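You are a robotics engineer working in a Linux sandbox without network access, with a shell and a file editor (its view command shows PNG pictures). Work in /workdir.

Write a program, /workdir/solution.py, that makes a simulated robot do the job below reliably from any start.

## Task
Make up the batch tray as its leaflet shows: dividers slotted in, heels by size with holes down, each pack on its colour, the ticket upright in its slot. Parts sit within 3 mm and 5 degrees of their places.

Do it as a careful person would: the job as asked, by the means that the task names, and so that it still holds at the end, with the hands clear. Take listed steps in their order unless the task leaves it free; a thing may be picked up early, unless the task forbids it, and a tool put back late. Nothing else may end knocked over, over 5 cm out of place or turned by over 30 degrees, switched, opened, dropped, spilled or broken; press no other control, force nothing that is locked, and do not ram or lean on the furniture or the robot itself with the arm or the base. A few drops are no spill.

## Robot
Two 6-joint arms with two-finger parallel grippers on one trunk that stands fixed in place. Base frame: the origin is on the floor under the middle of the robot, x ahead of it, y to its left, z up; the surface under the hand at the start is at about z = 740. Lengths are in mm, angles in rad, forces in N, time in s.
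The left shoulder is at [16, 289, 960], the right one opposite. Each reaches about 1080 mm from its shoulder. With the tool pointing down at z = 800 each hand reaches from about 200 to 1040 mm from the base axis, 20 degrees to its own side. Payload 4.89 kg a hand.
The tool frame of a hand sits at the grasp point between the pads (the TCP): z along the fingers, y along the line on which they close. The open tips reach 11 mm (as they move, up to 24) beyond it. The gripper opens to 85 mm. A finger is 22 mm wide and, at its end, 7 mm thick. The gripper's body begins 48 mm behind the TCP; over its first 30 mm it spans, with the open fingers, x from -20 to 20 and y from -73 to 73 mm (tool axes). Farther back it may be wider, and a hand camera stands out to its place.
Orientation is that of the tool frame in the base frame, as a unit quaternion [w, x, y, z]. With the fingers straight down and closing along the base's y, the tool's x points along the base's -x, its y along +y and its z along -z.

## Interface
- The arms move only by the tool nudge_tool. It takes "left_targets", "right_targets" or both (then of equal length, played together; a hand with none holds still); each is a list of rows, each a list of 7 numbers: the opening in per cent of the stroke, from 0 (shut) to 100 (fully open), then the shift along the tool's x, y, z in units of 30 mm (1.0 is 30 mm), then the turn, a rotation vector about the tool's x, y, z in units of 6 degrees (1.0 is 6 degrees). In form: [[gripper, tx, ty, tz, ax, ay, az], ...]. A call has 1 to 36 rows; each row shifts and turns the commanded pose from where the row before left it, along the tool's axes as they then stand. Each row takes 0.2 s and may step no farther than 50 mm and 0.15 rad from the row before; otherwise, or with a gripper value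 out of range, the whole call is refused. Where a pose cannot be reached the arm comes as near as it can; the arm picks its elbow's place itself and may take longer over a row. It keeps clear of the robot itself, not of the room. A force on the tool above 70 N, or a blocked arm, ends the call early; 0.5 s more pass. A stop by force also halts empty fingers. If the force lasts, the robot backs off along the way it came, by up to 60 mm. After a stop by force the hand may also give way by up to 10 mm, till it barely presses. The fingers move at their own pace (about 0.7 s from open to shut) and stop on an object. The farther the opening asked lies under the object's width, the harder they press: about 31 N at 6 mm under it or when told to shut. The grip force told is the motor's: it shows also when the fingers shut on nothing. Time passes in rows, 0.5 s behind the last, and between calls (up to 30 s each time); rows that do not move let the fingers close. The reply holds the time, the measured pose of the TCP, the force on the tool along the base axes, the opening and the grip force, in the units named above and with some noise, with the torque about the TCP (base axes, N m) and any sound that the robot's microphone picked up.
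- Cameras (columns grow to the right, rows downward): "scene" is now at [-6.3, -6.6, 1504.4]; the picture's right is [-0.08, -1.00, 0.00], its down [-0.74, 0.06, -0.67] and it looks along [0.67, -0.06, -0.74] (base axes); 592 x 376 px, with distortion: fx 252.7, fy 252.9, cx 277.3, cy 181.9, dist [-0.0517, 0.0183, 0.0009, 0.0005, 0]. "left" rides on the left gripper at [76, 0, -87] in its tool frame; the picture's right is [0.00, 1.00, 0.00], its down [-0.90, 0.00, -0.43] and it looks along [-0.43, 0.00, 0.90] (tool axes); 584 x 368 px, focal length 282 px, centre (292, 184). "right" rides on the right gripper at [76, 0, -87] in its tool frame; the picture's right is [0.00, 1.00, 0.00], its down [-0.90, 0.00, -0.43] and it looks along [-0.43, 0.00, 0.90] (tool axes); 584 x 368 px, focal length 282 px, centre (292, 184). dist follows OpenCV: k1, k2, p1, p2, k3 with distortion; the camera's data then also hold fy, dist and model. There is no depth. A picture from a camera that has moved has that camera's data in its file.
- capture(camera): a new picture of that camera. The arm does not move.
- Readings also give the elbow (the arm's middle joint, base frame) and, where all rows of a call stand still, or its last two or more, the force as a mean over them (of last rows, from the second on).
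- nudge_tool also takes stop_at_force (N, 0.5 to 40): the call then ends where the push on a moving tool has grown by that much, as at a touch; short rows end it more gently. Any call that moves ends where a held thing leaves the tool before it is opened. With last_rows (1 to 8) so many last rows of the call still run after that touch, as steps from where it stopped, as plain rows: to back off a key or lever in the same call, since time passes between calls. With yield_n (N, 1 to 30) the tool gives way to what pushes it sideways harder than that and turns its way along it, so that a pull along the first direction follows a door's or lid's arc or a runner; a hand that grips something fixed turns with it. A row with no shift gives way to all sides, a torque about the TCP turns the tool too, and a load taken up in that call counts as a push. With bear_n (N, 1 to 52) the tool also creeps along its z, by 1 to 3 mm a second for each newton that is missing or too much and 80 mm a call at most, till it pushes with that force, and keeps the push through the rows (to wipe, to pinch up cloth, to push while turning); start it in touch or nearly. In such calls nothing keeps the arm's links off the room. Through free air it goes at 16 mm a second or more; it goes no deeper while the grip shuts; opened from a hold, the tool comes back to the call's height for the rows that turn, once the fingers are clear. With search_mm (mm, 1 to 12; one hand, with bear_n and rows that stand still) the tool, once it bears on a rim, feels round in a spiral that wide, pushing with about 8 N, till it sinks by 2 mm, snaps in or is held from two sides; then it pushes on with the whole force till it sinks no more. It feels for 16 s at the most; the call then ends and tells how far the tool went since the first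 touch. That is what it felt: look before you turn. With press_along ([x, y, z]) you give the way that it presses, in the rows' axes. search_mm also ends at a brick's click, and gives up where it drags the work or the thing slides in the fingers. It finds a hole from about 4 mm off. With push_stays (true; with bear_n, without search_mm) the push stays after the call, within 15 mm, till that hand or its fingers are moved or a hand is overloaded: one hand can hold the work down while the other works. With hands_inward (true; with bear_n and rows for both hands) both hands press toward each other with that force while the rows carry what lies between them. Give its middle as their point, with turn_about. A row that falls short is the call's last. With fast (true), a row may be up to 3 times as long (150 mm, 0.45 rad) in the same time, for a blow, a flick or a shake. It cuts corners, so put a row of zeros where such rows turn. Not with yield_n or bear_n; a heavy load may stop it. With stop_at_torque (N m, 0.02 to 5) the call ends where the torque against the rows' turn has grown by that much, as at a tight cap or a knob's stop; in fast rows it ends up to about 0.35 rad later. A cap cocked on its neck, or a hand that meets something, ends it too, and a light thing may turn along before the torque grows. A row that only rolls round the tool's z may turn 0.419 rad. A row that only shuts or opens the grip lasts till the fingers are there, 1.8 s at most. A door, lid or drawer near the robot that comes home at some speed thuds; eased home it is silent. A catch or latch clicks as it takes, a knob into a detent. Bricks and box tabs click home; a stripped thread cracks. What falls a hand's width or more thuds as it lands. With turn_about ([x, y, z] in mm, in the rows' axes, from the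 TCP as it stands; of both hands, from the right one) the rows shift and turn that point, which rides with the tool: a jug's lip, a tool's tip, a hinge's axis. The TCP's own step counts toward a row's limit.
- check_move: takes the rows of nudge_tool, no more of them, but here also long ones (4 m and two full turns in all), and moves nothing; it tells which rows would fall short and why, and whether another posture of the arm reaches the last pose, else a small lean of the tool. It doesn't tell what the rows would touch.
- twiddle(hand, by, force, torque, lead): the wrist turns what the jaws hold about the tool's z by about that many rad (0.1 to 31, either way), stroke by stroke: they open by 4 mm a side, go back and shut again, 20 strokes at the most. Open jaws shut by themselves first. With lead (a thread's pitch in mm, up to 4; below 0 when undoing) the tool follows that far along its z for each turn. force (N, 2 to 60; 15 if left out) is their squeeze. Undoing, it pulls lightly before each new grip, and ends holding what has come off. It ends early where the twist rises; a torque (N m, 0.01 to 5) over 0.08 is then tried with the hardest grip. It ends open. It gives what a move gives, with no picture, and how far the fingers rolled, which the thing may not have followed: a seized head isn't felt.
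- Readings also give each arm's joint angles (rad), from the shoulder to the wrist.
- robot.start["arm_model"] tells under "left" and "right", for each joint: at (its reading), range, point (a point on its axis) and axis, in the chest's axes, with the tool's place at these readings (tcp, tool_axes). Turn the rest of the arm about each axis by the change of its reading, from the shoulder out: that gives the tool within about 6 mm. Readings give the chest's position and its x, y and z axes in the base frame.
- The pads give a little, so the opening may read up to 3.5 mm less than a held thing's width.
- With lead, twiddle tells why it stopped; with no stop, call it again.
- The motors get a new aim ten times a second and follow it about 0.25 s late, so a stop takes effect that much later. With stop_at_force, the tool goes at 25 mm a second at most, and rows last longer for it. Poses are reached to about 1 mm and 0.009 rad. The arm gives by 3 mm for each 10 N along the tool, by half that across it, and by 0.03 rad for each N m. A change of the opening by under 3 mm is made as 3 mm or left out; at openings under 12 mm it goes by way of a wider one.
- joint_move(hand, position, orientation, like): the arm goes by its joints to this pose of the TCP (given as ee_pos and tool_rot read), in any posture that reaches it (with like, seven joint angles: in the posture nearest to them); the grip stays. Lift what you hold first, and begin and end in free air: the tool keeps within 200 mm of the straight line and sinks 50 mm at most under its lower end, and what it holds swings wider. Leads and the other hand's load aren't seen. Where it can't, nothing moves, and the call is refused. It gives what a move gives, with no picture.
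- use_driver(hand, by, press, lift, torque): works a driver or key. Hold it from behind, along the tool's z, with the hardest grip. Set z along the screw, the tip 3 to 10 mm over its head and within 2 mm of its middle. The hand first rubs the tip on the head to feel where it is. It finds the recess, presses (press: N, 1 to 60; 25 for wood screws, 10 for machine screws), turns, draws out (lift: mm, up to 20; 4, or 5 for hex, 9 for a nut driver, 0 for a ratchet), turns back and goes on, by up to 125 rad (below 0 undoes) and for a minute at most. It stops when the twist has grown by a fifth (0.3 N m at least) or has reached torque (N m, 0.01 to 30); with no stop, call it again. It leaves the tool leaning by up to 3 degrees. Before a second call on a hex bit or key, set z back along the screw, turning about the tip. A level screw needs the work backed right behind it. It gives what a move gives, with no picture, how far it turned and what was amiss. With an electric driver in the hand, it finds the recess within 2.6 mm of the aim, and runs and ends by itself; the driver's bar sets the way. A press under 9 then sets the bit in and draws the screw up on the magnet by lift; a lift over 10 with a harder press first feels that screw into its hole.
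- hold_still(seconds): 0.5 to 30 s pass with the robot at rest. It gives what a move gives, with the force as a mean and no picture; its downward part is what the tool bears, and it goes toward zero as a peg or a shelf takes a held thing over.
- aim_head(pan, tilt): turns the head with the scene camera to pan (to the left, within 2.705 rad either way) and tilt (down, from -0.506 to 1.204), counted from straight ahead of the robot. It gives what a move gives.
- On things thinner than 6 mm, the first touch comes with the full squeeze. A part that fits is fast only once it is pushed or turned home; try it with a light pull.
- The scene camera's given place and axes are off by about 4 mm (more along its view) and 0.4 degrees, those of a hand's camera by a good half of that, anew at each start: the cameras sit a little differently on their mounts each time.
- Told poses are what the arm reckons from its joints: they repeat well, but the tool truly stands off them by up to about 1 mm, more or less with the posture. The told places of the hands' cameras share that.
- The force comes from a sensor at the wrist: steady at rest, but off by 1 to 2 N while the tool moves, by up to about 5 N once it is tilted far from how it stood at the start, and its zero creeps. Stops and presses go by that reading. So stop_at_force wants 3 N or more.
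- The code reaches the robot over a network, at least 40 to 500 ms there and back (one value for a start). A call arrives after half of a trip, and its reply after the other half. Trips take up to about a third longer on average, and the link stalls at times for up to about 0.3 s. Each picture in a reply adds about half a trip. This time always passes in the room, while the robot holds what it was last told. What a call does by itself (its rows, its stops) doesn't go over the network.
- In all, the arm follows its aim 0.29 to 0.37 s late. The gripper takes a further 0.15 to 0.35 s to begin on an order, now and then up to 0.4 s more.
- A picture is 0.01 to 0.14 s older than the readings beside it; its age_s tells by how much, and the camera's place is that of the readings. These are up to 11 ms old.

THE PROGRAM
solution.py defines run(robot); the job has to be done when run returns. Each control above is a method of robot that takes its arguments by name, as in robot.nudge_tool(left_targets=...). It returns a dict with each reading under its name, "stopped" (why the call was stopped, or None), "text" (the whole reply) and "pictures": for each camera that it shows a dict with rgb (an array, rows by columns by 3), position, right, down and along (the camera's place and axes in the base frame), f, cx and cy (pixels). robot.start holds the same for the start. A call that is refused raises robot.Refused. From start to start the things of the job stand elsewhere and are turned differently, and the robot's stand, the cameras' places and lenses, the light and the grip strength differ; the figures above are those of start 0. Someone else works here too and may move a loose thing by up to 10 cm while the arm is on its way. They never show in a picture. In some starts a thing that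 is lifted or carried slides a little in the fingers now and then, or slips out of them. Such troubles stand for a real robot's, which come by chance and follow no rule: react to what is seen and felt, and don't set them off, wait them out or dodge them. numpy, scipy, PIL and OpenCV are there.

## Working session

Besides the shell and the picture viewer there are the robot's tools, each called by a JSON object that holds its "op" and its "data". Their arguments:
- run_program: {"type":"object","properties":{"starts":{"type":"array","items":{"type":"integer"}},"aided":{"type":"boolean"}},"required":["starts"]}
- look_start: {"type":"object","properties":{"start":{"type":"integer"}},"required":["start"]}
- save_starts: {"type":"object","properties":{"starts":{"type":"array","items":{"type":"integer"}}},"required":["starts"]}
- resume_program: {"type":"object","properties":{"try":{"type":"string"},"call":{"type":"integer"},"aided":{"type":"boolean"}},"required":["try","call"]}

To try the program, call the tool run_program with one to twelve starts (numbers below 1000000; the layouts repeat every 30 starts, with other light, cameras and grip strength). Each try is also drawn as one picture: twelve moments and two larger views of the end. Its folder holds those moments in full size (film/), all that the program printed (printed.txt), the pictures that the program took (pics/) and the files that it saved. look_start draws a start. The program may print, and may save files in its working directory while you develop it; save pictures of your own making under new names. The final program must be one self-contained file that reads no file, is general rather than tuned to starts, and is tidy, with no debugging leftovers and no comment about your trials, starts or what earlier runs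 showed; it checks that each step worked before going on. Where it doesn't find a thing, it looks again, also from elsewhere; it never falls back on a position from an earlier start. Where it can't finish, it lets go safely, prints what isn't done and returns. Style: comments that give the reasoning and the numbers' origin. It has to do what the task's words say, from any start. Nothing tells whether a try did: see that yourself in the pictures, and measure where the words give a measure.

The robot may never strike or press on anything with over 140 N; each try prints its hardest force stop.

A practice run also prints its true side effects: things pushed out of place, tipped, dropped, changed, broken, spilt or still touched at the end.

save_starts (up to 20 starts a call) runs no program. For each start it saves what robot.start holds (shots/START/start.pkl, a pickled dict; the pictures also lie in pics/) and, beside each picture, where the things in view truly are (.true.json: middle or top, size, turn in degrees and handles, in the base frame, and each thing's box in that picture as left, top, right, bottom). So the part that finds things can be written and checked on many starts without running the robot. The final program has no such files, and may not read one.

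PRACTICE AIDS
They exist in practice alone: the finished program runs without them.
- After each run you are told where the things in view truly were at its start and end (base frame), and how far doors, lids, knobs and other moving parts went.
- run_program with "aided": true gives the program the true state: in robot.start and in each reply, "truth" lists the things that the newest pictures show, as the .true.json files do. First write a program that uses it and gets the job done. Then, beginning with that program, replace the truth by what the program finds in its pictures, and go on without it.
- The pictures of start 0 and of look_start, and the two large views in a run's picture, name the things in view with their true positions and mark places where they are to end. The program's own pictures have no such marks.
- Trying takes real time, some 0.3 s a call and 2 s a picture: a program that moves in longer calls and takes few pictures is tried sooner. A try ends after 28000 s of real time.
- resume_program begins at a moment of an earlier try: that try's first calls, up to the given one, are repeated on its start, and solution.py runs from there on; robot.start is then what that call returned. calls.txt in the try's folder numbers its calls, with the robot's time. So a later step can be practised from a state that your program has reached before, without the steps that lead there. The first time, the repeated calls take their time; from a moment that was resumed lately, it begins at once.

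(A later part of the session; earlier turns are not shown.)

View /workdir/runs/059_start3006/film.png

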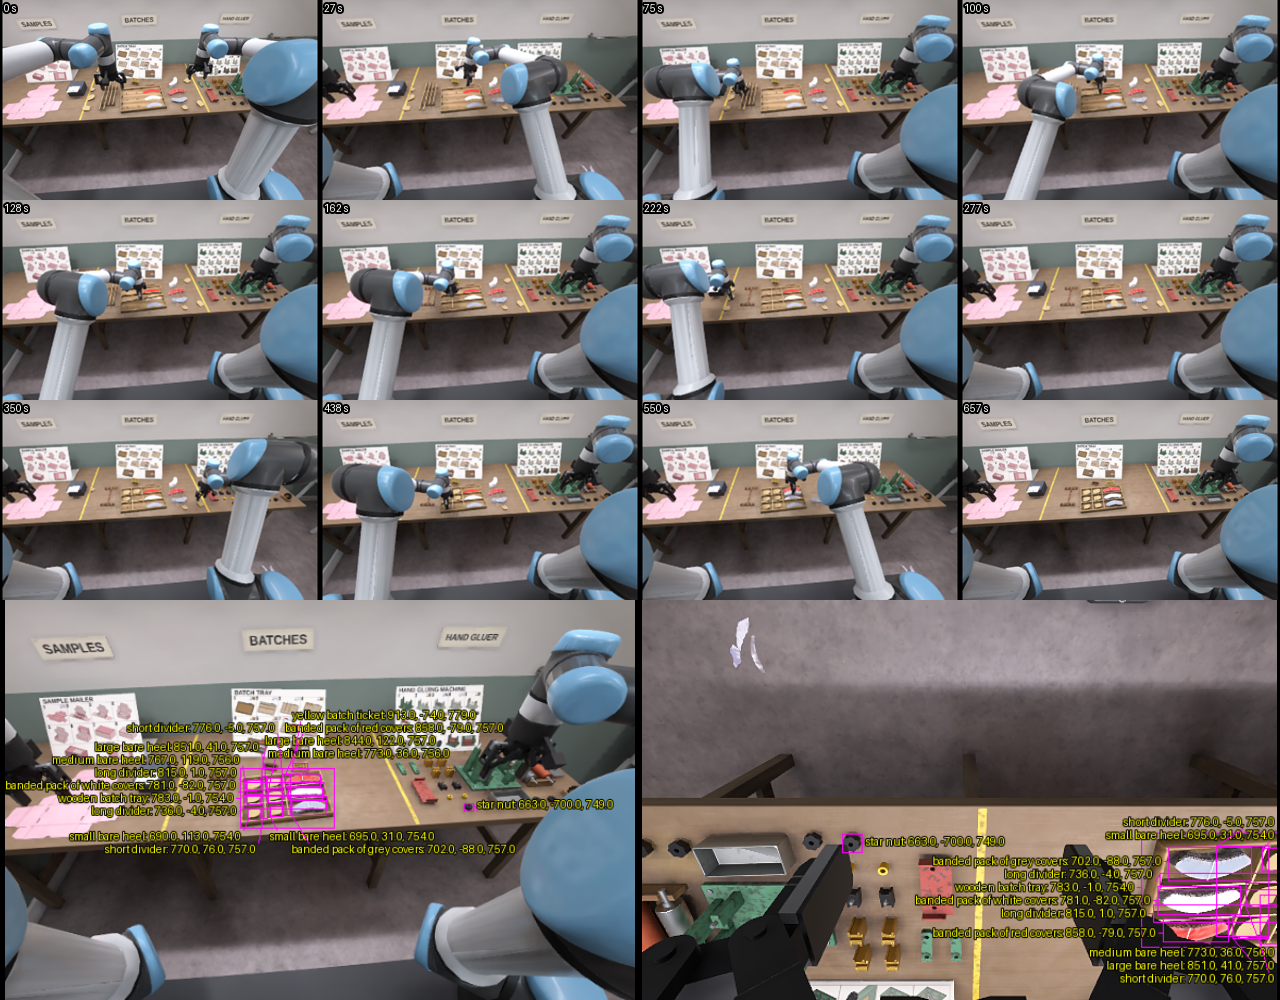

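{"op": "run_program", "data": {"starts": [3010,3011,3012,3013,3014,3015,3016,3017,3018,3019]}}

```text
start 3010: the program ran to its end; ended at 805 s after 341 calls; force stops 0; side effects: none; picture: runs/060_start3010/film.png
truly, at the start (base frame, mm): wooden batch tray middle [707.0, -60.0, 754.0], turned -90.0 degrees; small bare heel middle [662.0, -510.0, 748.0], turned 43.0 degrees; small bare heel middle [716.0, 385.0, 748.0], turned -166.0 degrees; banded pack of grey covers middle [533.0, -215.0, 751.0], turned -91.0 degrees; medium bare heel middle [627.0, 329.0, 749.0], turned -57.0 degrees; medium bare heel middle [567.0, -395.0, 749.0], turned 11.0 degrees; banded pack of white covers middle [917.0, -323.0, 751.0], turned -37.0 degrees; large bare heel middle [853.0, -454.0, 751.0], turned 22.0 degrees; large bare heel middle [772.0, 299.0, 751.0], turned 0.0 degrees; banded pack of red covers middle [691.0, -325.0, 751.0], turned 113.0 degrees; long divider middle [748.0, 234.0, 757.0], turned 4.0 degrees; short divider middle [753.0, 174.0, 757.0], turned 4.0 degrees; long divider middle [750.0, 204.0, 757.0], turned 4.0 degrees; short divider middle [755.0, 144.0, 757.0], turned 4.0 degrees; yellow batch ticket middle [881.0, 37.0, 775.0], turned -105.0 degrees; divider rack middle [751.0, 189.0, 747.0], turned -86.0 degrees
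truly, at the end (base frame, mm): wooden batch tray middle [705.0, -58.0, 754.0], turned -90.0 degrees; small bare heel middle [620.0, -21.0, 754.0], turned -90.0 degrees; small bare heel middle [620.0, 62.0, 754.0], turned -89.0 degrees; banded pack of grey covers middle [620.0, -141.0, 757.0], turned -89.0 degrees; medium bare heel middle [696.0, 61.0, 756.0], turned -90.0 degrees; medium bare heel middle [698.0, -20.0, 756.0], turned -89.0 degrees; banded pack of white covers middle [698.0, -139.0, 757.0], turned -90.0 degrees; large bare heel middle [776.0, -21.0, 757.0], turned -89.0 degrees; large bare heel middle [775.0, 61.0, 757.0], turned -89.0 degrees; banded pack of red covers middle [776.0, -139.0, 757.0], turned -90.0 degrees; long divider middle [737.0, -58.0, 757.0], turned -90.0 degrees; short divider middle [698.0, 20.0, 757.0], turned 0.0 degrees; long divider middle [660.0, -58.0, 757.0], turned -90.0 degrees; short divider middle [698.0, -62.0, 757.0], turned 0.0 degrees; yellow batch ticket middle [830.0, -138.0, 779.0], turned 90.0 degrees; feed plate middle [660.0, -610.0, 761.0], turned 0.0 degrees
The long divider did not go in.
Trying again, as the part has left the fingers.
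The tray is made up, and every part was seen in its place.

start 3011: the program ran to its end; ended at 544 s after 259 calls; force stops 0; side effects: none; picture: runs/060_start3011/film.png
truly, at the start (base frame, mm): wooden batch tray middle [644.0, 65.0, 754.0], turned -90.0 degrees; small bare heel middle [518.0, -321.0, 748.0], turned -115.0 degrees; banded pack of grey covers middle [553.0, -193.0, 751.0], turned 38.0 degrees; medium bare heel middle [573.0, 463.0, 749.0], turned 12.0 degrees; medium bare heel middle [524.0, -418.0, 749.0], turned -53.0 degrees; banded pack of white covers middle [870.0, -255.0, 751.0], turned 103.0 degrees; large bare heel middle [807.0, -398.0, 751.0], turned 40.0 degrees; large bare heel middle [666.0, 448.0, 751.0], turned 40.0 degrees; banded pack of red covers middle [713.0, -210.0, 751.0], turned -77.0 degrees; long divider middle [655.0, 350.0, 757.0], turned 0.0 degrees; short divider middle [655.0, 290.0, 757.0], turned 0.0 degrees; long divider middle [655.0, 320.0, 757.0], turned 0.0 degrees; short divider middle [655.0, 260.0, 757.0], turned 0.0 degrees; yellow batch ticket middle [826.0, 112.0, 775.0], turned -74.0 degrees; divider rack middle [655.0, 305.0, 747.0], turned -90.0 degrees; feed plate middle [610.0, -510.0, 761.0], turned 0.0 degrees
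truly, at the end (base frame, mm): wooden batch tray middle [644.0, 69.0, 754.0], turned -89.0 degrees; small bare heel middle [559.0, 105.0, 754.0], turned -89.0 degrees; small bare heel middle [557.0, 187.0, 754.0], turned -89.0 degrees; banded pack of grey covers middle [559.0, -15.0, 757.0], turned -90.0 degrees; medium bare heel middle [635.0, 187.0, 756.0], turned -89.0 degrees; medium bare heel middle [636.0, 107.0, 756.0], turned -91.0 degrees; banded pack of white covers middle [637.0, -14.0, 757.0], turned -89.0 degrees; large bare heel middle [715.0, 105.0, 757.0], turned -91.0 degrees; large bare heel middle [715.0, 188.0, 757.0], turned -89.0 degrees; banded pack of red covers middle [715.0, -12.0, 757.0], turned -90.0 degrees; long divider middle [676.0, 69.0, 757.0], turned -89.0 degrees; short divider middle [636.0, 146.0, 757.0], turned 1.0 degrees; long divider middle [598.0, 68.0, 757.0], turned -89.0 degrees; short divider middle [637.0, 64.0, 757.0], turned 1.0 degrees; yellow batch ticket middle [769.0, -13.0, 779.0], turned -89.0 degrees; star nut middle [513.0, -650.0, 749.0], turned -90.0 degrees
The tray is made up, and every part was seen in its place.

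start 3012: the program ran to its end; ended at 585 s after 276 calls; force stops 0; side effects: none; picture: runs/060_start3012/film.png
truly, at the start (base frame, mm): wooden batch tray middle [692.0, 11.0, 754.0], turned -89.0 degrees; small bare heel middle [551.0, -490.0, 748.0], turned -26.0 degrees; small bare heel middle [867.0, 406.0, 748.0], turned -167.0 degrees; banded pack of grey covers middle [577.0, -370.0, 751.0], turned -94.0 degrees; medium bare heel middle [579.0, 417.0, 749.0], turned -51.0 degrees; medium bare heel middle [671.0, -474.0, 749.0], turned -143.0 degrees; banded pack of white covers middle [752.0, -200.0, 751.0], turned -179.0 degrees; large bare heel middle [802.0, -429.0, 751.0], turned 24.0 degrees; large bare heel middle [672.0, 419.0, 751.0], turned -49.0 degrees; banded pack of red covers middle [682.0, -322.0, 751.0], turned -70.0 degrees; long divider middle [697.0, 313.0, 757.0], turned 2.0 degrees; short divider middle [699.0, 253.0, 757.0], turned 2.0 degrees; long divider middle [698.0, 283.0, 757.0], turned 2.0 degrees; short divider middle [700.0, 223.0, 757.0], turned 2.0 degrees; yellow batch ticket middle [864.0, 165.0, 775.0], turned -86.0 degrees; divider rack middle [698.0, 268.0, 747.0], turned -88.0 degrees
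truly, at the end (base frame, mm): wooden batch tray middle [690.0, 13.0, 754.0], turned -89.0 degrees; small bare heel middle [606.0, 48.0, 754.0], turned -89.0 degrees; small bare heel middle [602.0, 130.0, 754.0], turned -89.0 degrees; banded pack of grey covers middle [605.0, -71.0, 757.0], turned -89.0 degrees; medium bare heel middle [681.0, 131.0, 756.0], turned -90.0 degrees; medium bare heel middle [682.0, 50.0, 756.0], turned -87.0 degrees; banded pack of white covers middle [683.0, -70.0, 757.0], turned -90.0 degrees; large bare heel middle [761.0, 50.0, 757.0], turned -88.0 degrees; large bare heel middle [759.0, 132.0, 757.0], turned -89.0 degrees; banded pack of red covers middle [763.0, -68.0, 757.0], turned -89.0 degrees; long divider middle [722.0, 13.0, 757.0], turned -89.0 degrees; short divider middle [682.0, 90.0, 757.0], turned 1.0 degrees; long divider middle [644.0, 12.0, 757.0], turned -89.0 degrees; short divider middle [683.0, 9.0, 757.0], turned 1.0 degrees; yellow batch ticket middle [817.0, -67.0, 779.0], turned -89.0 degrees; feed plate middle [660.0, -560.0, 761.0], turned 0.0 degrees
Trying again, as the fingers did not get hold of the white pack.
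The tray is made up, and every part was seen in its place.

start 3013: the program ran to its end; ended at 593 s after 260 calls; force stops 0; side effects: none; picture: runs/060_start3013/film.png
truly, at the start (base frame, mm): wooden batch tray middle [633.0, -43.0, 754.0], turned -94.0 degrees; small bare heel middle [586.0, -506.0, 748.0], turned 161.0 degrees; small bare heel middle [705.0, 340.0, 748.0], turned -87.0 degrees; banded pack of grey covers middle [545.0, -312.0, 751.0], turned -98.0 degrees; medium bare heel middle [500.0, 307.0, 749.0], turned 118.0 degrees; medium bare heel middle [704.0, -500.0, 749.0], turned -140.0 degrees; banded pack of white covers middle [883.0, -317.0, 751.0], turned 149.0 degrees; large bare heel middle [831.0, -424.0, 751.0], turned 22.0 degrees; large bare heel middle [593.0, 311.0, 751.0], turned -157.0 degrees; banded pack of red covers middle [667.0, -343.0, 751.0], turned -106.0 degrees; long divider middle [655.0, 250.0, 757.0], turned 0.0 degrees; short divider middle [655.0, 190.0, 757.0], turned 0.0 degrees; long divider middle [655.0, 220.0, 757.0], turned 0.0 degrees; short divider middle [655.0, 160.0, 757.0], turned 0.0 degrees; yellow batch ticket middle [824.0, 11.0, 775.0], turned -87.0 degrees; divider rack middle [655.0, 205.0, 747.0], turned -90.0 degrees
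truly, at the end (base frame, mm): wooden batch tray middle [632.0, -42.0, 754.0], turned -93.0 degrees; small bare heel middle [549.0, 1.0, 754.0], turned -94.0 degrees; small bare heel middle [554.0, 83.0, 754.0], turned -94.0 degrees; banded pack of grey covers middle [541.0, -118.0, 757.0], turned -93.0 degrees; medium bare heel middle [632.0, 79.0, 756.0], turned -93.0 degrees; medium bare heel middle [627.0, -4.0, 756.0], turned -94.0 degrees; banded pack of white covers middle [619.0, -123.0, 757.0], turned -94.0 degrees; large bare heel middle [705.0, -9.0, 757.0], turned -93.0 degrees; large bare heel middle [710.0, 72.0, 757.0], turned -93.0 degrees; banded pack of red covers middle [697.0, -127.0, 757.0], turned -93.0 degrees; long divider middle [664.0, -43.0, 757.0], turned -93.0 degrees; short divider middle [630.0, 37.0, 757.0], turned -3.0 degrees; long divider middle [586.0, -39.0, 757.0], turned -93.0 degrees; short divider middle [625.0, -45.0, 757.0], turned -3.0 degrees; yellow batch ticket middle [752.0, -130.0, 779.0], turned -93.0 degrees; address label middle [703.0, 485.0, 815.0], turned -90.0 degrees
Trying again, as the part has left the fingers.
The tray is made up, and every part was seen in its place.

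start 3014: the program ran to its end; ended at 634 s after 283 calls; force stops 0; side effects: none; picture: runs/060_start3014/film.png
truly, at the start (base frame, mm): wooden batch tray middle [639.0, 44.0, 754.0], turned -89.0 degrees; small bare heel middle [506.0, -213.0, 748.0], turned -112.0 degrees; small bare heel middle [739.0, 471.0, 748.0], turned 69.0 degrees; banded pack of grey covers middle [830.0, -181.0, 751.0], turned 95.0 degrees; medium bare heel middle [520.0, 493.0, 749.0], turned 78.0 degrees; medium bare heel middle [585.0, -368.0, 749.0], turned -160.0 degrees; banded pack of white covers middle [734.0, -259.0, 751.0], turned -94.0 degrees; large bare heel middle [800.0, -379.0, 751.0], turned 170.0 degrees; large bare heel middle [646.0, 476.0, 751.0], turned -17.0 degrees; banded pack of red covers middle [620.0, -218.0, 751.0], turned -133.0 degrees; long divider middle [724.0, 361.0, 757.0], turned 6.0 degrees; short divider middle [730.0, 302.0, 757.0], turned 6.0 degrees; long divider middle [727.0, 332.0, 757.0], turned 6.0 degrees; short divider middle [733.0, 272.0, 757.0], turned 6.0 degrees; yellow batch ticket middle [855.0, 53.0, 775.0], turned -68.0 degrees; divider rack middle [729.0, 317.0, 747.0], turned -84.0 degrees
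truly, at the end (base frame, mm): wooden batch tray middle [639.0, 45.0, 754.0], turned -89.0 degrees; small bare heel middle [553.0, 80.0, 754.0], turned -89.0 degrees; small bare heel middle [551.0, 161.0, 754.0], turned -88.0 degrees; banded pack of grey covers middle [556.0, -40.0, 757.0], turned -88.0 degrees; medium bare heel middle [629.0, 163.0, 756.0], turned -88.0 degrees; medium bare heel middle [631.0, 81.0, 756.0], turned -91.0 degrees; banded pack of white covers middle [632.0, -38.0, 757.0], turned -89.0 degrees; large bare heel middle [707.0, 165.0, 757.0], turned -89.0 degrees; large bare heel middle [710.0, 83.0, 757.0], turned -86.0 degrees; banded pack of red covers middle [712.0, -36.0, 757.0], turned -89.0 degrees; long divider middle [671.0, 45.0, 757.0], turned -89.0 degrees; short divider middle [630.0, 122.0, 757.0], turned 1.0 degrees; long divider middle [593.0, 43.0, 757.0], turned -89.0 degrees; short divider middle [632.0, 40.0, 757.0], turned 1.0 degrees; yellow batch ticket middle [766.0, -35.0, 779.0], turned -89.0 degrees; star nut middle [513.0, -650.0, 749.0], turned -90.0 degrees
Trying again, as the part has left the fingers.
The tray is made up, and every part was seen in its place.

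start 3015: the program ran to its end; ended at 737 s after 333 calls; force stops 0; side effects: none; picture: runs/060_start3015/film.png
truly, at the start (base frame, mm): wooden batch tray middle [717.0, -66.0, 754.0], turned -80.0 degrees; small bare heel middle [604.0, -464.0, 748.0], turned 86.0 degrees; small bare heel middle [925.0, 359.0, 748.0], turned 95.0 degrees; banded pack of grey covers middle [665.0, -379.0, 751.0], turned 177.0 degrees; medium bare heel middle [605.0, 241.0, 749.0], turned 89.0 degrees; medium bare heel middle [677.0, -512.0, 749.0], turned -49.0 degrees; banded pack of white covers middle [1006.0, -334.0, 751.0], turned -30.0 degrees; large bare heel middle [863.0, -510.0, 751.0], turned -104.0 degrees; large bare heel middle [718.0, 403.0, 751.0], turned 147.0 degrees; banded pack of red covers middle [801.0, -374.0, 751.0], turned 67.0 degrees; long divider middle [816.0, 242.0, 757.0], turned -2.0 degrees; short divider middle [814.0, 182.0, 757.0], turned -2.0 degrees; long divider middle [815.0, 212.0, 757.0], turned -2.0 degrees; short divider middle [813.0, 152.0, 757.0], turned -2.0 degrees; yellow batch ticket middle [929.0, 5.0, 775.0], turned -88.0 degrees; feed plate middle [710.0, -610.0, 761.0], turned 0.0 degrees
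truly, at the end (base frame, mm): wooden batch tray middle [716.0, -66.0, 754.0], turned -79.0 degrees; small bare heel middle [626.0, -46.0, 754.0], turned -79.0 degrees; small bare heel middle [610.0, 36.0, 754.0], turned -79.0 degrees; banded pack of grey covers middle [647.0, -162.0, 757.0], turned -79.0 degrees; medium bare heel middle [687.0, 50.0, 756.0], turned -82.0 degrees; medium bare heel middle [703.0, -31.0, 756.0], turned -78.0 degrees; banded pack of white covers middle [724.0, -149.0, 757.0], turned -78.0 degrees; large bare heel middle [764.0, 64.0, 757.0], turned -80.0 degrees; large bare heel middle [778.0, -17.0, 757.0], turned -80.0 degrees; banded pack of red covers middle [801.0, -134.0, 757.0], turned -79.0 degrees; long divider middle [747.0, -60.0, 757.0], turned -79.0 degrees; short divider middle [695.0, 9.0, 757.0], turned 11.0 degrees; long divider middle [671.0, -74.0, 757.0], turned -79.0 degrees; short divider middle [710.0, -71.0, 757.0], turned 11.0 degrees; yellow batch ticket middle [854.0, -123.0, 779.0], turned 101.0 degrees; feed plate middle [710.0, -610.0, 761.0], turned 0.0 degrees
Trying again, as the part has left the fingers.
The tray is made up, and every part was seen in its place.

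start 3016: the program ran to its end; ended at 610 s after 300 calls; force stops 0; side effects: none; picture: runs/060_start3016/film.png
truly, at the start (base frame, mm): wooden batch tray middle [698.0, -10.0, 754.0], turned -88.0 degrees; small bare heel middle [603.0, -430.0, 748.0], turned 54.0 degrees; small bare heel middle [717.0, 412.0, 748.0], turned 2.0 degrees; banded pack of grey covers middle [578.0, -296.0, 751.0], turned -120.0 degrees; medium bare heel middle [566.0, 418.0, 749.0], turned -113.0 degrees; medium bare heel middle [797.0, -364.0, 749.0], turned -45.0 degrees; banded pack of white covers middle [843.0, -264.0, 751.0], turned -158.0 degrees; large bare heel middle [900.0, -369.0, 751.0], turned 73.0 degrees; large bare heel middle [671.0, 488.0, 751.0], turned -113.0 degrees; banded pack of red covers middle [698.0, -301.0, 751.0], turned -82.0 degrees; long divider middle [749.0, 300.0, 757.0], turned 5.0 degrees; short divider middle [754.0, 240.0, 757.0], turned 5.0 degrees; long divider middle [751.0, 270.0, 757.0], turned 5.0 degrees; short divider middle [756.0, 210.0, 757.0], turned 5.0 degrees; yellow batch ticket middle [885.0, 55.0, 775.0], turned -81.0 degrees; divider rack middle [752.0, 255.0, 747.0], turned -85.0 degrees
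truly, at the end (base frame, mm): wooden batch tray middle [697.0, -8.0, 754.0], turned -88.0 degrees; small bare heel middle [611.0, 26.0, 754.0], turned -87.0 degrees; small bare heel middle [608.0, 107.0, 754.0], turned -88.0 degrees; banded pack of grey covers middle [614.0, -94.0, 757.0], turned -88.0 degrees; medium bare heel middle [686.0, 111.0, 756.0], turned -88.0 degrees; medium bare heel middle [688.0, 29.0, 756.0], turned -88.0 degrees; banded pack of white covers middle [693.0, -90.0, 757.0], turned -88.0 degrees; large bare heel middle [766.0, 32.0, 757.0], turned -88.0 degrees; large bare heel middle [763.0, 114.0, 757.0], turned -87.0 degrees; banded pack of red covers middle [771.0, -86.0, 757.0], turned -88.0 degrees; long divider middle [729.0, -6.0, 757.0], turned -88.0 degrees; short divider middle [687.0, 70.0, 757.0], turned 2.0 degrees; long divider middle [651.0, -9.0, 757.0], turned -88.0 degrees; short divider middle [690.0, -12.0, 757.0], turned 2.0 degrees; yellow batch ticket middle [826.0, -85.0, 779.0], turned -88.0 degrees; feed plate middle [660.0, -560.0, 761.0], turned 0.0 degrees
Trying again, as the fingers did not get hold of the medium heel.
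The tray is made up, and every part was seen in its place.

start 3017: the program ran to its end; ended at 718 s after 321 calls; force stops 0; side effects: none; picture: runs/060_start3017/film.png
truly, at the start (base frame, mm): wooden batch tray middle [673.0, 78.0, 754.0], turned 1.0 degrees; small bare heel middle [639.0, -435.0, 748.0], turned 94.0 degrees; small bare heel middle [876.0, 414.0, 748.0], turned -65.0 degrees; banded pack of grey covers middle [570.0, -260.0, 751.0], turned -19.0 degrees; medium bare heel middle [542.0, 484.0, 749.0], turned 146.0 degrees; medium bare heel middle [693.0, -363.0, 749.0], turned 23.0 degrees; banded pack of white covers middle [905.0, -179.0, 751.0], turned -163.0 degrees; large bare heel middle [864.0, -314.0, 751.0], turned -72.0 degrees; large bare heel middle [669.0, 478.0, 751.0], turned -141.0 degrees; banded pack of red covers middle [704.0, -154.0, 751.0], turned -74.0 degrees; long divider middle [688.0, 341.0, 757.0], turned -2.0 degrees; short divider middle [686.0, 281.0, 757.0], turned -2.0 degrees; long divider middle [687.0, 311.0, 757.0], turned -2.0 degrees; short divider middle [686.0, 251.0, 757.0], turned -2.0 degrees; yellow batch ticket middle [880.0, 140.0, 775.0], turned -90.0 degrees; feed plate middle [660.0, -510.0, 761.0], turned 0.0 degrees
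truly, at the end (base frame, mm): wooden batch tray middle [670.0, 78.0, 754.0], turned 2.0 degrees; small bare heel middle [553.0, -11.0, 754.0], turned 2.0 degrees; small bare heel middle [635.0, -7.0, 754.0], turned 2.0 degrees; banded pack of grey covers middle [754.0, -5.0, 757.0], turned 2.0 degrees; medium bare heel middle [551.0, 68.0, 756.0], turned 2.0 degrees; medium bare heel middle [634.0, 69.0, 756.0], turned 2.0 degrees; banded pack of white covers middle [753.0, 74.0, 757.0], turned 1.0 degrees; large bare heel middle [632.0, 147.0, 757.0], turned 0.0 degrees; large bare heel middle [549.0, 145.0, 757.0], turned 2.0 degrees; banded pack of red covers middle [749.0, 152.0, 757.0], turned 1.0 degrees; long divider middle [669.0, 110.0, 757.0], turned 2.0 degrees; short divider middle [592.0, 69.0, 757.0], turned -88.0 degrees; long divider middle [671.0, 32.0, 757.0], turned 2.0 degrees; short divider middle [674.0, 71.0, 757.0], turned -88.0 degrees; yellow batch ticket middle [748.0, 206.0, 779.0], turned -178.0 degrees; star nut middle [563.0, -650.0, 749.0], turned -90.0 degrees
Trying again, as the fingers did not get hold of the small heel.
The tray is made up, and every part was seen in its place.

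start 3018: the program ran to its end; ended at 614 s after 281 calls; force stops 0; side effects: none; picture: runs/060_start3018/film.png
truly, at the start (base frame, mm): wooden batch tray middle [697.0, -7.0, 754.0], turned -90.0 degrees; small bare heel middle [701.0, -356.0, 748.0], turned 88.0 degrees; small bare heel middle [780.0, 410.0, 748.0], turned -174.0 degrees; banded pack of grey covers middle [607.0, -261.0, 751.0], turned 23.0 degrees; medium bare heel middle [597.0, 439.0, 749.0], turned -140.0 degrees; medium bare heel middle [715.0, -456.0, 749.0], turned 150.0 degrees; banded pack of white covers middle [778.0, -271.0, 751.0], turned -104.0 degrees; large bare heel middle [941.0, -396.0, 751.0], turned 111.0 degrees; large bare heel middle [689.0, 432.0, 751.0], turned -156.0 degrees; banded pack of red covers middle [968.0, -244.0, 751.0], turned 69.0 degrees; long divider middle [712.0, 347.0, 757.0], turned -2.0 degrees; short divider middle [710.0, 287.0, 757.0], turned -2.0 degrees; long divider middle [711.0, 317.0, 757.0], turned -2.0 degrees; short divider middle [708.0, 257.0, 757.0], turned -2.0 degrees; yellow batch ticket middle [885.0, 73.0, 775.0], turned -89.0 degrees; divider rack middle [710.0, 302.0, 747.0], turned -92.0 degrees
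truly, at the end (base frame, mm): wooden batch tray middle [695.0, -3.0, 754.0], turned -89.0 degrees; small bare heel middle [610.0, 32.0, 754.0], turned -89.0 degrees; small bare heel middle [608.0, 116.0, 754.0], turned -89.0 degrees; banded pack of grey covers middle [611.0, -86.0, 757.0], turned -89.0 degrees; medium bare heel middle [687.0, 117.0, 756.0], turned -89.0 degrees; medium bare heel middle [687.0, 35.0, 756.0], turned -89.0 degrees; banded pack of white covers middle [689.0, -85.0, 757.0], turned -90.0 degrees; large bare heel middle [766.0, 35.0, 757.0], turned -89.0 degrees; large bare heel middle [765.0, 116.0, 757.0], turned -89.0 degrees; banded pack of red covers middle [766.0, -83.0, 757.0], turned -90.0 degrees; long divider middle [727.0, -2.0, 757.0], turned -89.0 degrees; short divider middle [687.0, 75.0, 757.0], turned 1.0 degrees; long divider middle [649.0, -3.0, 757.0], turned -89.0 degrees; short divider middle [688.0, -7.0, 757.0], turned 1.0 degrees; yellow batch ticket middle [822.0, -83.0, 779.0], turned -89.0 degrees; feed plate middle [660.0, -560.0, 761.0], turned 0.0 degrees
Trying again, as the fingers did not get hold of the small heel.
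The tray is made up, and every part was seen in its place.

start 3019: the program ran to its end; ended at 622 s after 279 calls; force stops 0; side effects: none; picture: runs/060_start3019/film.png
truly, at the start (base frame, mm): wooden batch tray middle [778.0, 46.0, 754.0], turned -100.0 degrees; small bare heel middle [684.0, -342.0, 748.0], turned 15.0 degrees; small bare heel middle [1005.0, 427.0, 748.0], turned 47.0 degrees; banded pack of grey covers middle [753.0, -228.0, 751.0], turned -8.0 degrees; medium bare heel middle [675.0, 467.0, 749.0], turned -99.0 degrees; medium bare heel middle [824.0, -321.0, 749.0], turned 74.0 degrees; banded pack of white covers middle [989.0, -33.0, 751.0], turned -94.0 degrees; large bare heel middle [898.0, -210.0, 751.0], turned 66.0 degrees; large bare heel middle [756.0, 439.0, 751.0], turned -157.0 degrees; banded pack of red covers middle [959.0, -346.0, 751.0], turned 7.0 degrees; long divider middle [805.0, 350.0, 757.0], turned 0.0 degrees; short divider middle [805.0, 290.0, 757.0], turned 0.0 degrees; long divider middle [805.0, 320.0, 757.0], turned 0.0 degrees; short divider middle [805.0, 260.0, 757.0], turned 0.0 degrees; yellow batch ticket middle [991.0, 175.0, 775.0], turned -100.0 degrees; divider rack middle [805.0, 305.0, 747.0], turned -90.0 degrees
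truly, at the end (base frame, mm): wooden batch tray middle [778.0, 47.0, 754.0], turned -100.0 degrees; small bare heel middle [700.0, 100.0, 754.0], turned -100.0 degrees; small bare heel middle [714.0, 180.0, 754.0], turned -100.0 degrees; banded pack of grey covers middle [678.0, -19.0, 757.0], turned -100.0 degrees; medium bare heel middle [791.0, 165.0, 756.0], turned -100.0 degrees; medium bare heel middle [776.0, 84.0, 756.0], turned -99.0 degrees; banded pack of white covers middle [755.0, -34.0, 757.0], turned -99.0 degrees; large bare heel middle [853.0, 71.0, 757.0], turned -101.0 degrees; large bare heel middle [868.0, 152.0, 757.0], turned -100.0 degrees; banded pack of red covers middle [832.0, -47.0, 757.0], turned -100.0 degrees; long divider middle [809.0, 42.0, 757.0], turned -100.0 degrees; short divider middle [785.0, 126.0, 757.0], turned -10.0 degrees; long divider middle [732.0, 55.0, 757.0], turned -100.0 degrees; short divider middle [770.0, 45.0, 757.0], turned -10.0 degrees; yellow batch ticket middle [887.0, -56.0, 779.0], turned -100.0 degrees; star nut middle [663.0, -650.0, 749.0], turned -90.0 degrees
The tray is made up, and every part was seen in its place.
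```

```bash
cd /workdir && sed -n 520,1000p solution.py
```

```text
        response = np.select([kinds == LINE, kinds == OUTLINE], [dip, np.abs(rise).max(2)], brighter)

        middle = response[:, 1:-1]
        peak = (middle >= response[:, :-2]) & (middle > response[:, 2:])
        peak &= view.sample(across[:, 4:-4], view.free) > 0
        merit = np.sqrt(np.maximum(middle, 0)) * peak * np.exp(-0.5 * (steps[1:-1] / span) ** 2)
        row, best = np.arange(len(merit)), merit.argmax(1) + 1
        before, top, after = (response[row, best + k] for k in (-1, 0, 1))
        off = steps[best] + 0.25 * (before - after) / np.minimum(before - 2 * top + after, -1e-6)
        if view.spill:
            # A shift of the thing moves its two sides opposite ways, so what they have in common is the spill.
            white = sum(side * view.is_white(pixels + normal * (off + 2 * side)[:, None]) for side in (1, -1))
            off += white * np.clip(-np.clip(off, -3, 3) @ white / max(1, white @ white), 0, view.spill)
        found = merit.max(1) > 0
        return off * found, found * top ** 2 / (top ** 2 + (1.5 * view.grain) ** 2)

    def weights(self):
        """For least squares: a plain edge is good to half a pixel, and far ones are likely strays."""
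        width = np.maximum(0.6, 0.5 * self.reach * self.scale)
        return (self.kinds != ABSENT) * self.clear / (1 + (self.off / width) ** 2) ** 2 / 0.5 ** 2


def agreement(views, model, pose, least=0.3, times=1):
    """The share of the visible edges that lie within 0.8 mm or 0.8 px; 0 unless least of them are seen so many times."""
    hits, count, seen = 0.0, 0, 0
    for view in views:
        match = Match(view, model, pose, 2.5)
        hit = match.clear * (np.abs(match.off) < 0.8 * np.maximum(1, match.scale))
        hits += np.sum(np.where(match.kinds == ABSENT, -2, 1) * hit)
        count += np.sum(match.kinds != ABSENT)
        seen = seen + match.seen
    return float(hits / count) if np.mean(seen[model.kinds != ABSENT] >= times) >= least and count else 0.0


def gauss_newton(terms, spread, state):
    """One step for unknowns now at state, each expected within its spread of zero (0 holds it fast)."""
    matrix, pull = np.eye(len(spread)), -state / np.where(spread > 0, spread, np.inf)
    for match, slope in terms:
        slope, weights = slope * spread, match.weights()
        matrix += slope.T @ (slope * weights[:, None])
        pull += slope.T @ (weights * match.off)
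    return np.linalg.solve(matrix, pull) * spread


LYING = (30, 30, 0, 0, 0, 0.5)      # a thing on level ground can only shift and turn
STANDING = (30, 30, 0, 0.05, 0, 0.5)        # the ticket may also lean by some 4 degrees in its stand
TUMBLED = (10, 10, 10, 0.3, 0.3, 0.3)
ON_EDGE = (10, 10, 10, 0, 0.3, 0.3)     # a divider's thin top tells nothing of a roll about its length


def fit(views, model, pose, spread=LYING, reaches=(5, 3, 2, 1, 1), **in_view):
    """Move a model onto its edges in the pictures. Returns the agreement and the pose."""
    moved = np.zeros(6)
    for reach in reaches:
        matches = [Match(view, model, pose, reach) for view in views]
        step = gauss_newton([(match, match.by_pose) for match in matches], np.array(spread, float), moved)
        pose, moved = pose @ frame(step[:3], step[3:]), moved + step
    return agreement(views, model, pose, **in_view), pose


def by_score(results):
    return sorted(results, key=lambda result: -result[0])


def best_fit(views, model, poses, **options):
    return by_score(fit(views, model, pose, **options) for pose in poses)[0]


def calibrate(close, far, model, pose):
    """Correct both cameras' mounts on pictures of one thing from many sides. Returns its pose and the mounts.

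    The task gives a mount as off by some 2 mm, more along its view, and 0.25 degrees. The arm's own
    error, about 0.4 mm, differs with the posture, so each picture gets a small correction of its own.
    """
    mount, arm = (2, 2, 3.5, 0.005, 0.005, 0.005), (0.4, 0.4, 0.4, 0.0007, 0.0007, 0.0007)
    spread = np.concatenate([LYING, mount, mount] + [arm] * len(close + far))
    state = np.zeros((3 + len(close + far), 6))
    # While most edges are still matched to their neighbours, each round gains only a little. On the
    # far pictures they would stay matched so, and these join in only when the mounts are about right.
    rounds = [(close, reach) for reach in np.repeat((8, 6, 4, 3, 2), 4)]
    rounds += [(close + far, reach) for reach in np.repeat((4, 3, 2, 1), 3)]
    for views, reach in rounds:
        terms = []
        for index, view in enumerate(views):
            rows = [1 + HANDS.index(view.hand), 3 + index]
            view.mount = state[rows].sum(0)
            match = Match(view, model, pose, reach)
            slope = np.zeros((len(match.off),) + state.shape)
            slope[:, 0], slope[:, rows] = match.by_pose, match.by_mount[:, None]
            terms.append((match, slope.reshape(-1, state.size)))
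        step = gauss_newton(terms, spread, state.ravel()).reshape(-1, 6)
        pose, state = pose @ frame(step[0, :3], step[0, 3:]), state + step
    return pose, dict(zip(HANDS, state[1:3]))


def level_grid(centre, half, cell, z):
    xs, ys = (np.arange(c - h, c + h + cell / 2, cell) for c, h in zip(centre, np.broadcast_to(half, 2)))
    return np.stack(np.broadcast_arrays(xs[None], ys[:, None], float(z)), -1)


def edge_field(views, grid):
    """Direction of the edges on a level, as a doubled angle so that bright and dark sides count alike."""
    field, count = np.zeros(grid.shape[:2] + (2,), np.float32), np.zeros(grid.shape[:2], np.float32)
    for view in views:
        image, free = view.plan(grid)
        free = ndimage.binary_erosion(free)
        gx, gy = cv2.Sobel(image, -1, 1, 0) / 4, cv2.Sobel(image, -1, 0, 1) / 4
        energy = (gx * gx + gy * gy).sum(2) + 3 * (2.5 * view.grain) ** 2
        field += np.stack([(gx * gx - gy * gy).sum(2), 2 * (gx * gy).sum(2)], -1) * (free / energy)[..., None]
        count += free
    return cv2.GaussianBlur(field / np.maximum(count, 1)[..., None], (0, 0), 0.7)


class Sweep:
    """Tries models at every place within half of centre, on the pictures' edges redrawn layer by layer."""

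    LAYER, DIRECTIONS = 3.0, 12

    def __init__(self, views, centre, half, radius, cell=2.0):
        self.views, self.cell, self.border = views, cell, int(radius / cell) + 2
        self.grid = level_grid(centre, np.add(half, self.border * cell), cell, BENCH)
        self.centre, self.half, self.layers = centre, half, {}

    def covers(self, point):
        return bool(np.all(np.abs(point[:2] - self.centre[:2]) < self.half))

    def layer(self, index):
        """For each direction, how well an edge that way fits at each place of a layer."""
        if index not in self.layers:
            field = edge_field(self.views, self.grid + (0, 0, index * self.LAYER))
            angles = np.linspace(0, 2 * np.pi, self.DIRECTIONS, endpoint=False)
            self.layers[index] = [-field @ np.float32([np.cos(angle), np.sin(angle)]) for angle in angles]
        return self.layers[index]

    def likeliest(self, model, stance, yaws, count, most_points=70):
        """The best poses for a model at the height and tilt of stance."""
        # On a layer, a steep edge runs another way in each picture.
        some = np.flatnonzero((np.abs(model.tangents @ stance[2, :3]) < 0.45) & model.facing(stance, raised(stance, 400)[:3, 3]))
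        some = some[::len(some) // most_points + 1]
        height, width = np.subtract(self.grid.shape[:2], 2 * self.border)
        best, best_yaw = np.full((height, width), -np.inf, np.float32), np.zeros((height, width))
        for yaw in yaws:
            pose = flat(0, 0, -BENCH, yaw) @ stance
            spots = np.round(apply(pose, model.points[some]) / (self.cell, self.cell, self.LAYER)).astype(int)
            tx, ty, _ = pose[:3, :3] @ model.tangents[some].T
            # Where there must be no edge, one counts against the place: half a turn of the doubled angle.
            turns = np.arctan2(ty, tx) / np.pi + (model.kinds[some] == ABSENT) / 2
            directions = np.round(turns * self.DIRECTIONS).astype(int) % self.DIRECTIONS
            score = np.zeros_like(best)
            for (x, y, z), direction in zip((spots + (self.border, self.border, 0)).tolist(), directions):
                score += self.layer(z)[direction][y:y + height, x:x + width]
            best_yaw[score > best] = yaw
            np.maximum(score, best, out=best)
        rows, columns = np.nonzero(best == ndimage.maximum_filter(best, int(14 / self.cell) | 1))
        order = np.argsort(-best[rows, columns])[:count]
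        return [flat(*self.grid[row + self.border, column + self.border, :2], 0, best_yaw[row, column]) @ stance
                for row, column in zip(rows[order], columns[order])]


def yellowness(view):
    """Green over the mean of red and blue, against the picture's median, which tells the camera's colour cast.

    Bench, paper and steel come to 1, the tray's wood to 1.2 at most, and the ticket to 1.3 or more even in a glare.
    """
    red, green, blue = np.moveaxis(view.image + 5, 2, 0)
    ratio = green ** 2 / (red * blue)
    return np.where((red > 0.75 * green) & (view.free > 0), ratio / np.median(ratio[view.free > 0]), np.float32(1))


def stands_yellow(views, pose):
    """Whether some picture shows a standing ticket's face there. The edges of an empty slot can pass for its outline."""
    face = apply(pose, corners(np.linspace(-26, 26, 9), (0,), np.linspace(24, 50, 5)))
    return any(np.mean(view.sample(view.project(face)[0][None], yellowness(view)) > 1.25) > 0.7 for view in views)


def yellow_spots(views, heights):
    """Where yellow patches no larger than the ticket lie, if their middles are at those heights over the bench."""
    spots = {}
    for view in views:
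        yellow = yellowness(view)
        for least in (1.25, 1.45):      # how yellow it looks depends on the light
            _, _, boxes, middles = cv2.connectedComponentsWithStats((yellow > least).astype(np.uint8))
            for (_, _, width, height, area), ray in zip(boxes[1:], view.rays(middles[1:])):
                for z in heights:
                    depth = (BENCH + z - view.pose[2, 3]) / min(ray[2], -1e-3)
                    pixel = depth / view.f
                    if 25 < max(width, height) * pixel < 110 and area * pixel ** 2 > 250:
                        spot = view.pose[:3, 3] + depth * ray
                        spots[tuple(np.round(spot / 7))] = spot
    return list(spots.values())


def yellow_cards(views, spots):
    """The 40 ways for the ticket to lie at those spots in which it is most yellow within its outline and least round it."""
    length, _, height = TICKET_SIZE
    ring = along(np.array([(-1, 0, -1), (1, 0, -1), (1, 0, 1), (-1, 0, 1), (-1, 0, -1)], float), 0.4)[0]
    points = np.r_[ring * (length / 2 - 5, 0, height / 2 - 5), ring * (length / 2 + 5, 0, height / 2 + 5)]
    turns = Rotation.from_euler("ZXY", list(itertools.product(range(0, 360, 15), range(0, 91, 15), range(0, 180, 15))),
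                                degrees=True)
    turned = np.einsum("tij,pj->tpi", turns.as_matrix(), points)
    masks, found = [np.clip((yellowness(view) - 1.1) / 0.25, 0, 1) for view in views], []
    for spot in spots:
        seen = np.mean([view.sample(view.project(turned + spot)[0], mask) for view, mask in zip(views, masks)], 0)
        scores = seen[:, :len(ring)].mean(1) - seen[:, len(ring):].mean(1)
        found += [(scores[k], frame(spot, turns[k].as_rotvec()) @ inverse(TICKET.middle))
                  for k in np.argsort(-scores)[:4] if scores[k] > 0.2]
    return [pose for _, pose in by_score(found)[:40]]


def top_up(views, pose):
    """The ticket's pose, turned end for end if need be: its heading is printed near its top, and its foot is blank."""
    length, _, height = TICKET_SIZE
    band = corners(np.linspace(-0.35, 0.35, 30) * length, (0,), np.linspace(0.7, 0.86, 5) * height)

    def lettering(pose):
        """The plainest picture of the band counts, since a wall's edge may cross it in another."""
        seen = [view.colours(apply(pose, band)) for view in views]
        return min((np.abs(np.diff(colours.reshape(30, -1), axis=0)).mean() for colours in seen if len(colours) == len(band)),
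                   default=0)

    return max(pose, pose @ TICKET.middle @ pitched(np.pi) @ inverse(TICKET.middle), key=lettering)

# ------------------------------------------------------------------------------------- arms

STROKE = 85.0
DOWN = frame(turn=(0, np.pi, 0))        # fingers down, the camera toward -x
CAMERA_IN_TOOL = np.array([76.0, 0.0, -87.9])
CAMERA_TILT = 25.5 * DEG
# From robot.start["arm_model"]: where each arm's first axis stands, its two long links, how far the
# wrist lies to the side of them and ahead of them, and the length from the wrist to the TCP.
ARM_BASE = (60.0, 420.0, 960.0)
UPPER_ARM, FOREARM = 425.0, 392.0
WRIST_ASIDE, WRIST_AHEAD, TOOL_LENGTH = 134.0, 100.0, 242.0
ROLL_LIMIT = 3.054


class Trouble(Exception):
    """A step did not work."""


class Cornered(Trouble):
    """The fingers cannot get at a part."""


class Dropped(Trouble):
    def __init__(self, point):
        super().__init__("the part has left the fingers")
        self.point = point


class Posture:
    """How an arm stands, elbow up, with its tool at a pose."""

    def __init__(self, hand, pose):
        base, axis = np.multiply(ARM_BASE, (1, SIDE[hand], 1)), pose[:3, 2]
        wrist = pose[:3, 3] - TOOL_LENGTH * axis
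        self.radius = np.linalg.norm((wrist - base)[:2])
        self.heading = (np.arctan2(*(wrist - base)[1::-1])
                        + SIDE[hand] * np.arcsin(min(1.0, WRIST_ASIDE / self.radius)))
        aside = np.array([-np.sin(self.heading), np.cos(self.heading), 0])
        ahead = np.cross(axis, aside)
        ahead /= np.linalg.norm(ahead)
        self.knuckle = wrist - WRIST_AHEAD * ahead
        self.stretch = np.linalg.norm(self.knuckle + SIDE[hand] * WRIST_ASIDE * aside - base)
        self.roll = np.arctan2(np.cross(ahead, pose[:3, 0]) @ axis, -ahead @ pose[:3, 0])

    def possible(self, spare=0.0):
        """With a little in hand at full stretch and at the wrist's stop, and not folded onto itself."""
        return (self.stretch < UPPER_ARM + FOREARM - 6 - spare and abs(self.roll) < ROLL_LIMIT - 0.06
                and self.radius > 280)


def drawn_in(hand, pose):
    """The pose, shifted toward the arm's base as far as it has to be for the arm to reach it."""
    inward = np.r_[np.multiply(ARM_BASE, (1, SIDE[hand], 1))[:2] - pose[:2, 3], 0]
    while Posture(hand, pose).stretch > UPPER_ARM + FOREARM - 6:
        pose = frame(0.002 * inward) @ pose
    return pose


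def lean_and_yaw(pose):
    """A tool's turn as a yaw about the vertical, followed by a lean about a level axis."""
    axis = np.cross((0, 0, -1), pose[:3, 2])
    sine = np.linalg.norm(axis)
    lean = axis * np.arctan2(sine, -pose[2, 2]) / max(sine, 1e-9)
    return lean, yaw_of(frame(turn=-lean) @ pose @ DOWN)


def path(hand, start, goal, step, turn):
    """Poses along the straight line to goal. The yaw goes the way round that the wrist allows."""
    (lean0, yaw0), (lean1, yaw1) = lean_and_yaw(start), lean_and_yaw(goal)
    a, b = Posture(hand, start), Posture(hand, goal)
    swing = b.roll - a.roll + b.heading - a.heading
    swing += wrap(yaw1 - yaw0 - swing)
    shift = goal[:3, 3] - start[:3, 3]
    count = int(max(np.linalg.norm(shift) / step, (abs(swing) + np.linalg.norm(lean1 - lean0)) / turn)) + 1
    return [frame(start[:3, 3] + t * shift, lean0 + t * (lean1 - lean0)) @ flat(0, 0, 0, yaw0 + t * swing) @ DOWN
            for t in np.arange(1, count + 1) / count]


def camera_at(position, yaw, pitch):
    """The tool pose that puts the hand camera there, looking pitch ahead of straight down."""
    return flat(*position, yaw) @ pitched(CAMERA_TILT - pitch) @ DOWN @ frame(-CAMERA_IN_TOOL)


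def camera_on(target, reach, yaw, slant):
    """Look at target from reach away, slant off the vertical. It shows above the fingers in the picture."""
    ray = np.array([np.sin(slant) * np.cos(yaw), np.sin(slant) * np.sin(yaw), -np.cos(slant)])
    return camera_at(target - reach * ray, yaw, slant + 10 * DEG)


class Arms:
    """Moves the hands to poses in the base frame and takes their pictures."""

    def __init__(self, robot):
        self.robot, self.reading = robot, robot.start
        self.aim = {hand: self.pose(hand) for hand in HANDS}    # where nudge_tool's next rows start from
        self.opening = {hand: STROKE for hand in HANDS}
        self.load = {hand: None for hand in HANDS}      # the width of what a hand holds
        self.mount = {hand: np.zeros(6) for hand in HANDS}
        # A picture's median is mostly 80 to 150. In an overexposed camera, white spills over its edge by up to 1.5 px.
        self.spill = {hand: np.interp(np.median(robot.start["pictures"][hand]["rgb"]), (150, 200), (0, 1.5)) for hand in HANDS}

    def pose(self, hand):
        w, x, y, z = self.reading[f"{hand}_tool_rot"]
        return frame(self.reading[f"{hand}_ee_pos"], Rotation.from_quat([x, y, z, w]).as_rotvec())

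    def width(self, hand):
        return self.reading[f"{hand}_gripper_width"]

    def rows(self, hand, way):
        steps = [offset(a, b) / np.repeat([30, 6 * DEG], 3) for a, b in zip([self.aim[hand]] + way, way)]
        return [[100 * self.opening[hand] / STROKE] + step.tolist() for step in steps]

    def way_through(self, hand, goals, step, turn):
        return [pose for start, goal in zip((self.aim[hand],) + goals, goals) for pose in path(hand, start, goal, step, turn)]

    def reaches(self, hand, *goals):
        """Ask the robot, which also knows where an arm would meet the trunk."""
        rows = self.rows(hand, self.way_through(hand, goals, 150.0, 0.4))
        return "every row is in reach" in self.robot.check_move(**{f"{hand}_targets": rows})["text"]

    def play(self, poses, **options):
        """Run each hand through its list of poses. Returns why that was stopped, if it was."""
        count = max(map(len, poses.values()))
        rows = {hand: self.rows(hand, way + way[-1:] * (count - len(way))) for hand, way in poses.items()}
        for first in range(0, count, 36):
            try:
                self.reading = self.robot.nudge_tool(
                    **{f"{hand}_targets": rows[hand][first:first + 36] for hand in rows}, **options)
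            except self.robot.Refused as refusal:
                self.aim = {hand: self.pose(hand) for hand in HANDS}
                raise Trouble(f"a move was refused ({refusal})") from None
            # A row that falls short ends the call too, but only the text tells of it.
            stop = self.reading["stopped"] or ("out of reach" if "out of reach" in self.reading["text"] else None)
            if stop:
                break
        for hand, way in poses.items():
            # A pose is reached to about a millimetre, so a reading only pulls the reckoned aim part of
            # the way. After a stop, or where the arm fell short, the reading is all there is.
            miss = offset(way[-1], self.pose(hand))
            lost = stop or "bear_n" in options or np.linalg.norm(miss[:3]) > 4 or np.linalg.norm(miss[3:]) > 2 * DEG
            miss *= 1.0 if lost else 0.0 if options else 0.3
            self.aim[hand] = way[-1] @ frame(miss[:3], miss[3:])
        for hand in HANDS:
            if self.load[hand] and not self.grips(hand, self.load[hand]):
                self.load[hand] = None
                raise Dropped(self.pose(hand)[:3, 3])
        return stop

    def grips(self, hand, width):
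        """Empty fingers go on to the opening asked, 7 mm under the width; on a thing they stop at most 3.5 mm under it."""
        stop = self.reading["stopped"] or ""
        return max(0.7, width - 5) < self.width(hand) < width + 3 and not ("left the tool" in stop and f"{hand} hand" in stop)

    def move(self, hand, *goals, step=45.0, turn=0.14, **options):
        return self.play({hand: self.way_through(hand, goals, step, turn)}, **options)

    def move_both(self, goals):
        return self.play({hand: path(hand, self.aim[hand], goal, 45.0, 0.14) for hand, goal in goals.items()})

    def grip(self, hand, opening):
        """Set the fingers and wait for them."""
        self.opening[hand] = float(np.clip(opening, 0, STROKE))
        self.play({hand: [self.aim[hand]] * 3})

    def shut_on(self, hand, width):
        """Grip a thing of that width with the full squeeze. Returns whether it is there."""
        self.grip(hand, width - 7)
        if self.grips(hand, width):
            self.load[hand] = self.width(hand)
        return bool(self.load[hand])

    def let_go(self, hand, margin):
        width, self.load[hand] = self.load[hand] or self.width(hand), None
        self.grip(hand, width + margin)

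    def view(self, hand):
        view = View(hand, self.robot.capture(camera=hand)["pictures"][hand], self.mount[hand], self.spill[hand])
        for other in HANDS:
            for body in finger_bodies(self.width(other)) + (HAND_BODIES if other != hand else []):
                view.hide(apply(self.pose(other), body))
        return view


# ------------------------------------------------------------------------------------ scene

# A part's own model agrees by 0.8 to 1, in a glare by less, and one of the next size by 0.6 at most.
LIKELY, SURE, CERTAIN = 0.55, 0.68, 0.83
YAW_STEP = {"heel": 15 * DEG, "pack": 6 * DEG, "divider": 2 * DEG}      # 4 to 7 mm at the ends


class Relief:
    """Heights over the bench, on a grid of cell mm."""

    ORIGIN, EXTENT = np.array([200.0, -800.0]), np.array([1100, 1600])

    def __init__(self, cell=1):
        self.cell, self.heights = cell, np.zeros(self.EXTENT[::-1] // cell, np.uint8)

    def draw(self, tops):
        """Add things by their upper outlines, each a millimetre wider for the error of sight and hand."""
        for top in sorted(tops, key=lambda top: top[:, 2].max()):
            polygon = [np.round((top[:, :2] - self.ORIGIN) * 16).astype(np.int32)]
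            height = int(max(0, round(top[:, 2].max() - BENCH)))
            cv2.fillPoly(self.heights, polygon, height, shift=4)
            cv2.polylines(self.heights, polygon, True, height, 2, shift=4)
        return self

    def cells(self, points):
        cells = np.clip(np.round((points[..., :2] - self.ORIGIN) / self.cell).astype(int), 0, self.EXTENT // self.cell - 1)
        return cells[..., 1], cells[..., 0]

    def depths(self, points):
        """How far under the surface each point lies."""
        return BENCH + self.heights[self.cells(points)] - points[..., 2]

    def lift_needed(self, pose, points):
        return float(self.depths(apply(pose, points)).max())


class Surroundings(Relief):
    """The things that are no part of the job, as far as pictures from several sides can tell.

    Where a pixel shows the bench or a known thing, its whole ray is free of them. What no picture
    clears that way, and has more of the same under it, is taken for solid.
    """

    def __init__(self, views, known):
        super().__init__(cell=4)
        masks = [self.bench_pixels(view, known) for view in views]
        grid = level_grid(self.ORIGIN + (self.EXTENT - self.cell) / 2, (self.EXTENT - self.cell) / 2, self.cell, BENCH)

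        def cleared(height):
            return np.any([view.sample(view.project(grid + (0, 0, height))[0], mask) for view, mask in zip(views, masks)], 0)

        # The bench's front edge is the only one a metre long that runs across between the robot and the tray.
        line = Model().trace([(0, -500, 0), (0, 500, 0)], OUTLINE, 5.0, closed=False)
        found = Sweep(views, (480, 0), (200, 2), 500, cell=4.0).likeliest(
            line, frame((0, 0, BENCH)), np.arange(-10, 10, 0.5) * DEG, count=4)
        _, self.edge = best_fit(views, line, found, spread=(10, 0, 0, 0, 0, 0.01))
        self.brink = self.inland(grid) < -20        # the cells that are well beyond it
        solid = ndimage.binary_opening(~cleared(4) & (self.inland(grid) > 20))
        # Low down it may overhang its foot by up to 28 mm, as a label does that sticks out of a printer.
        within = ndimage.distance_transform_edt(~solid) * self.cell <= 28
        for height in range(4, 255, 10):
            unseen = ~cleared(height)
            solid = ndimage.binary_dilation(solid, iterations=2, mask=unseen & within & (height < 100)) & unseen
            self.heights[solid] = min(255, height + 8)

    @staticmethod
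    def bench_pixels(view, known):
        """Wood, tape and board are about as warm in colour as the bench; steel, plastic and paper are not."""
        red, green, blue = np.moveaxis(np.log(cv2.GaussianBlur(view.image, (0, 0), 0.8) + 8), 2, 0)
        # Red burns out first. In wood it lies about as far over green as green does over blue.
        full_red = np.where(view.image[..., 0] > BURNT, np.maximum(red, 1.8 * green - 0.8 * blue), red)
        over_blue, over_green = np.median(view.colours(level_grid((700, 0), (200, 520), 10, BENCH).reshape(-1, 3),
                                                       np.dstack([full_red - blue, full_red - green])), 0)
        mask = ((full_red - blue > over_blue - 0.2) & (red - green < over_green + 0.2)).astype(np.uint8)
        for points in known:
```

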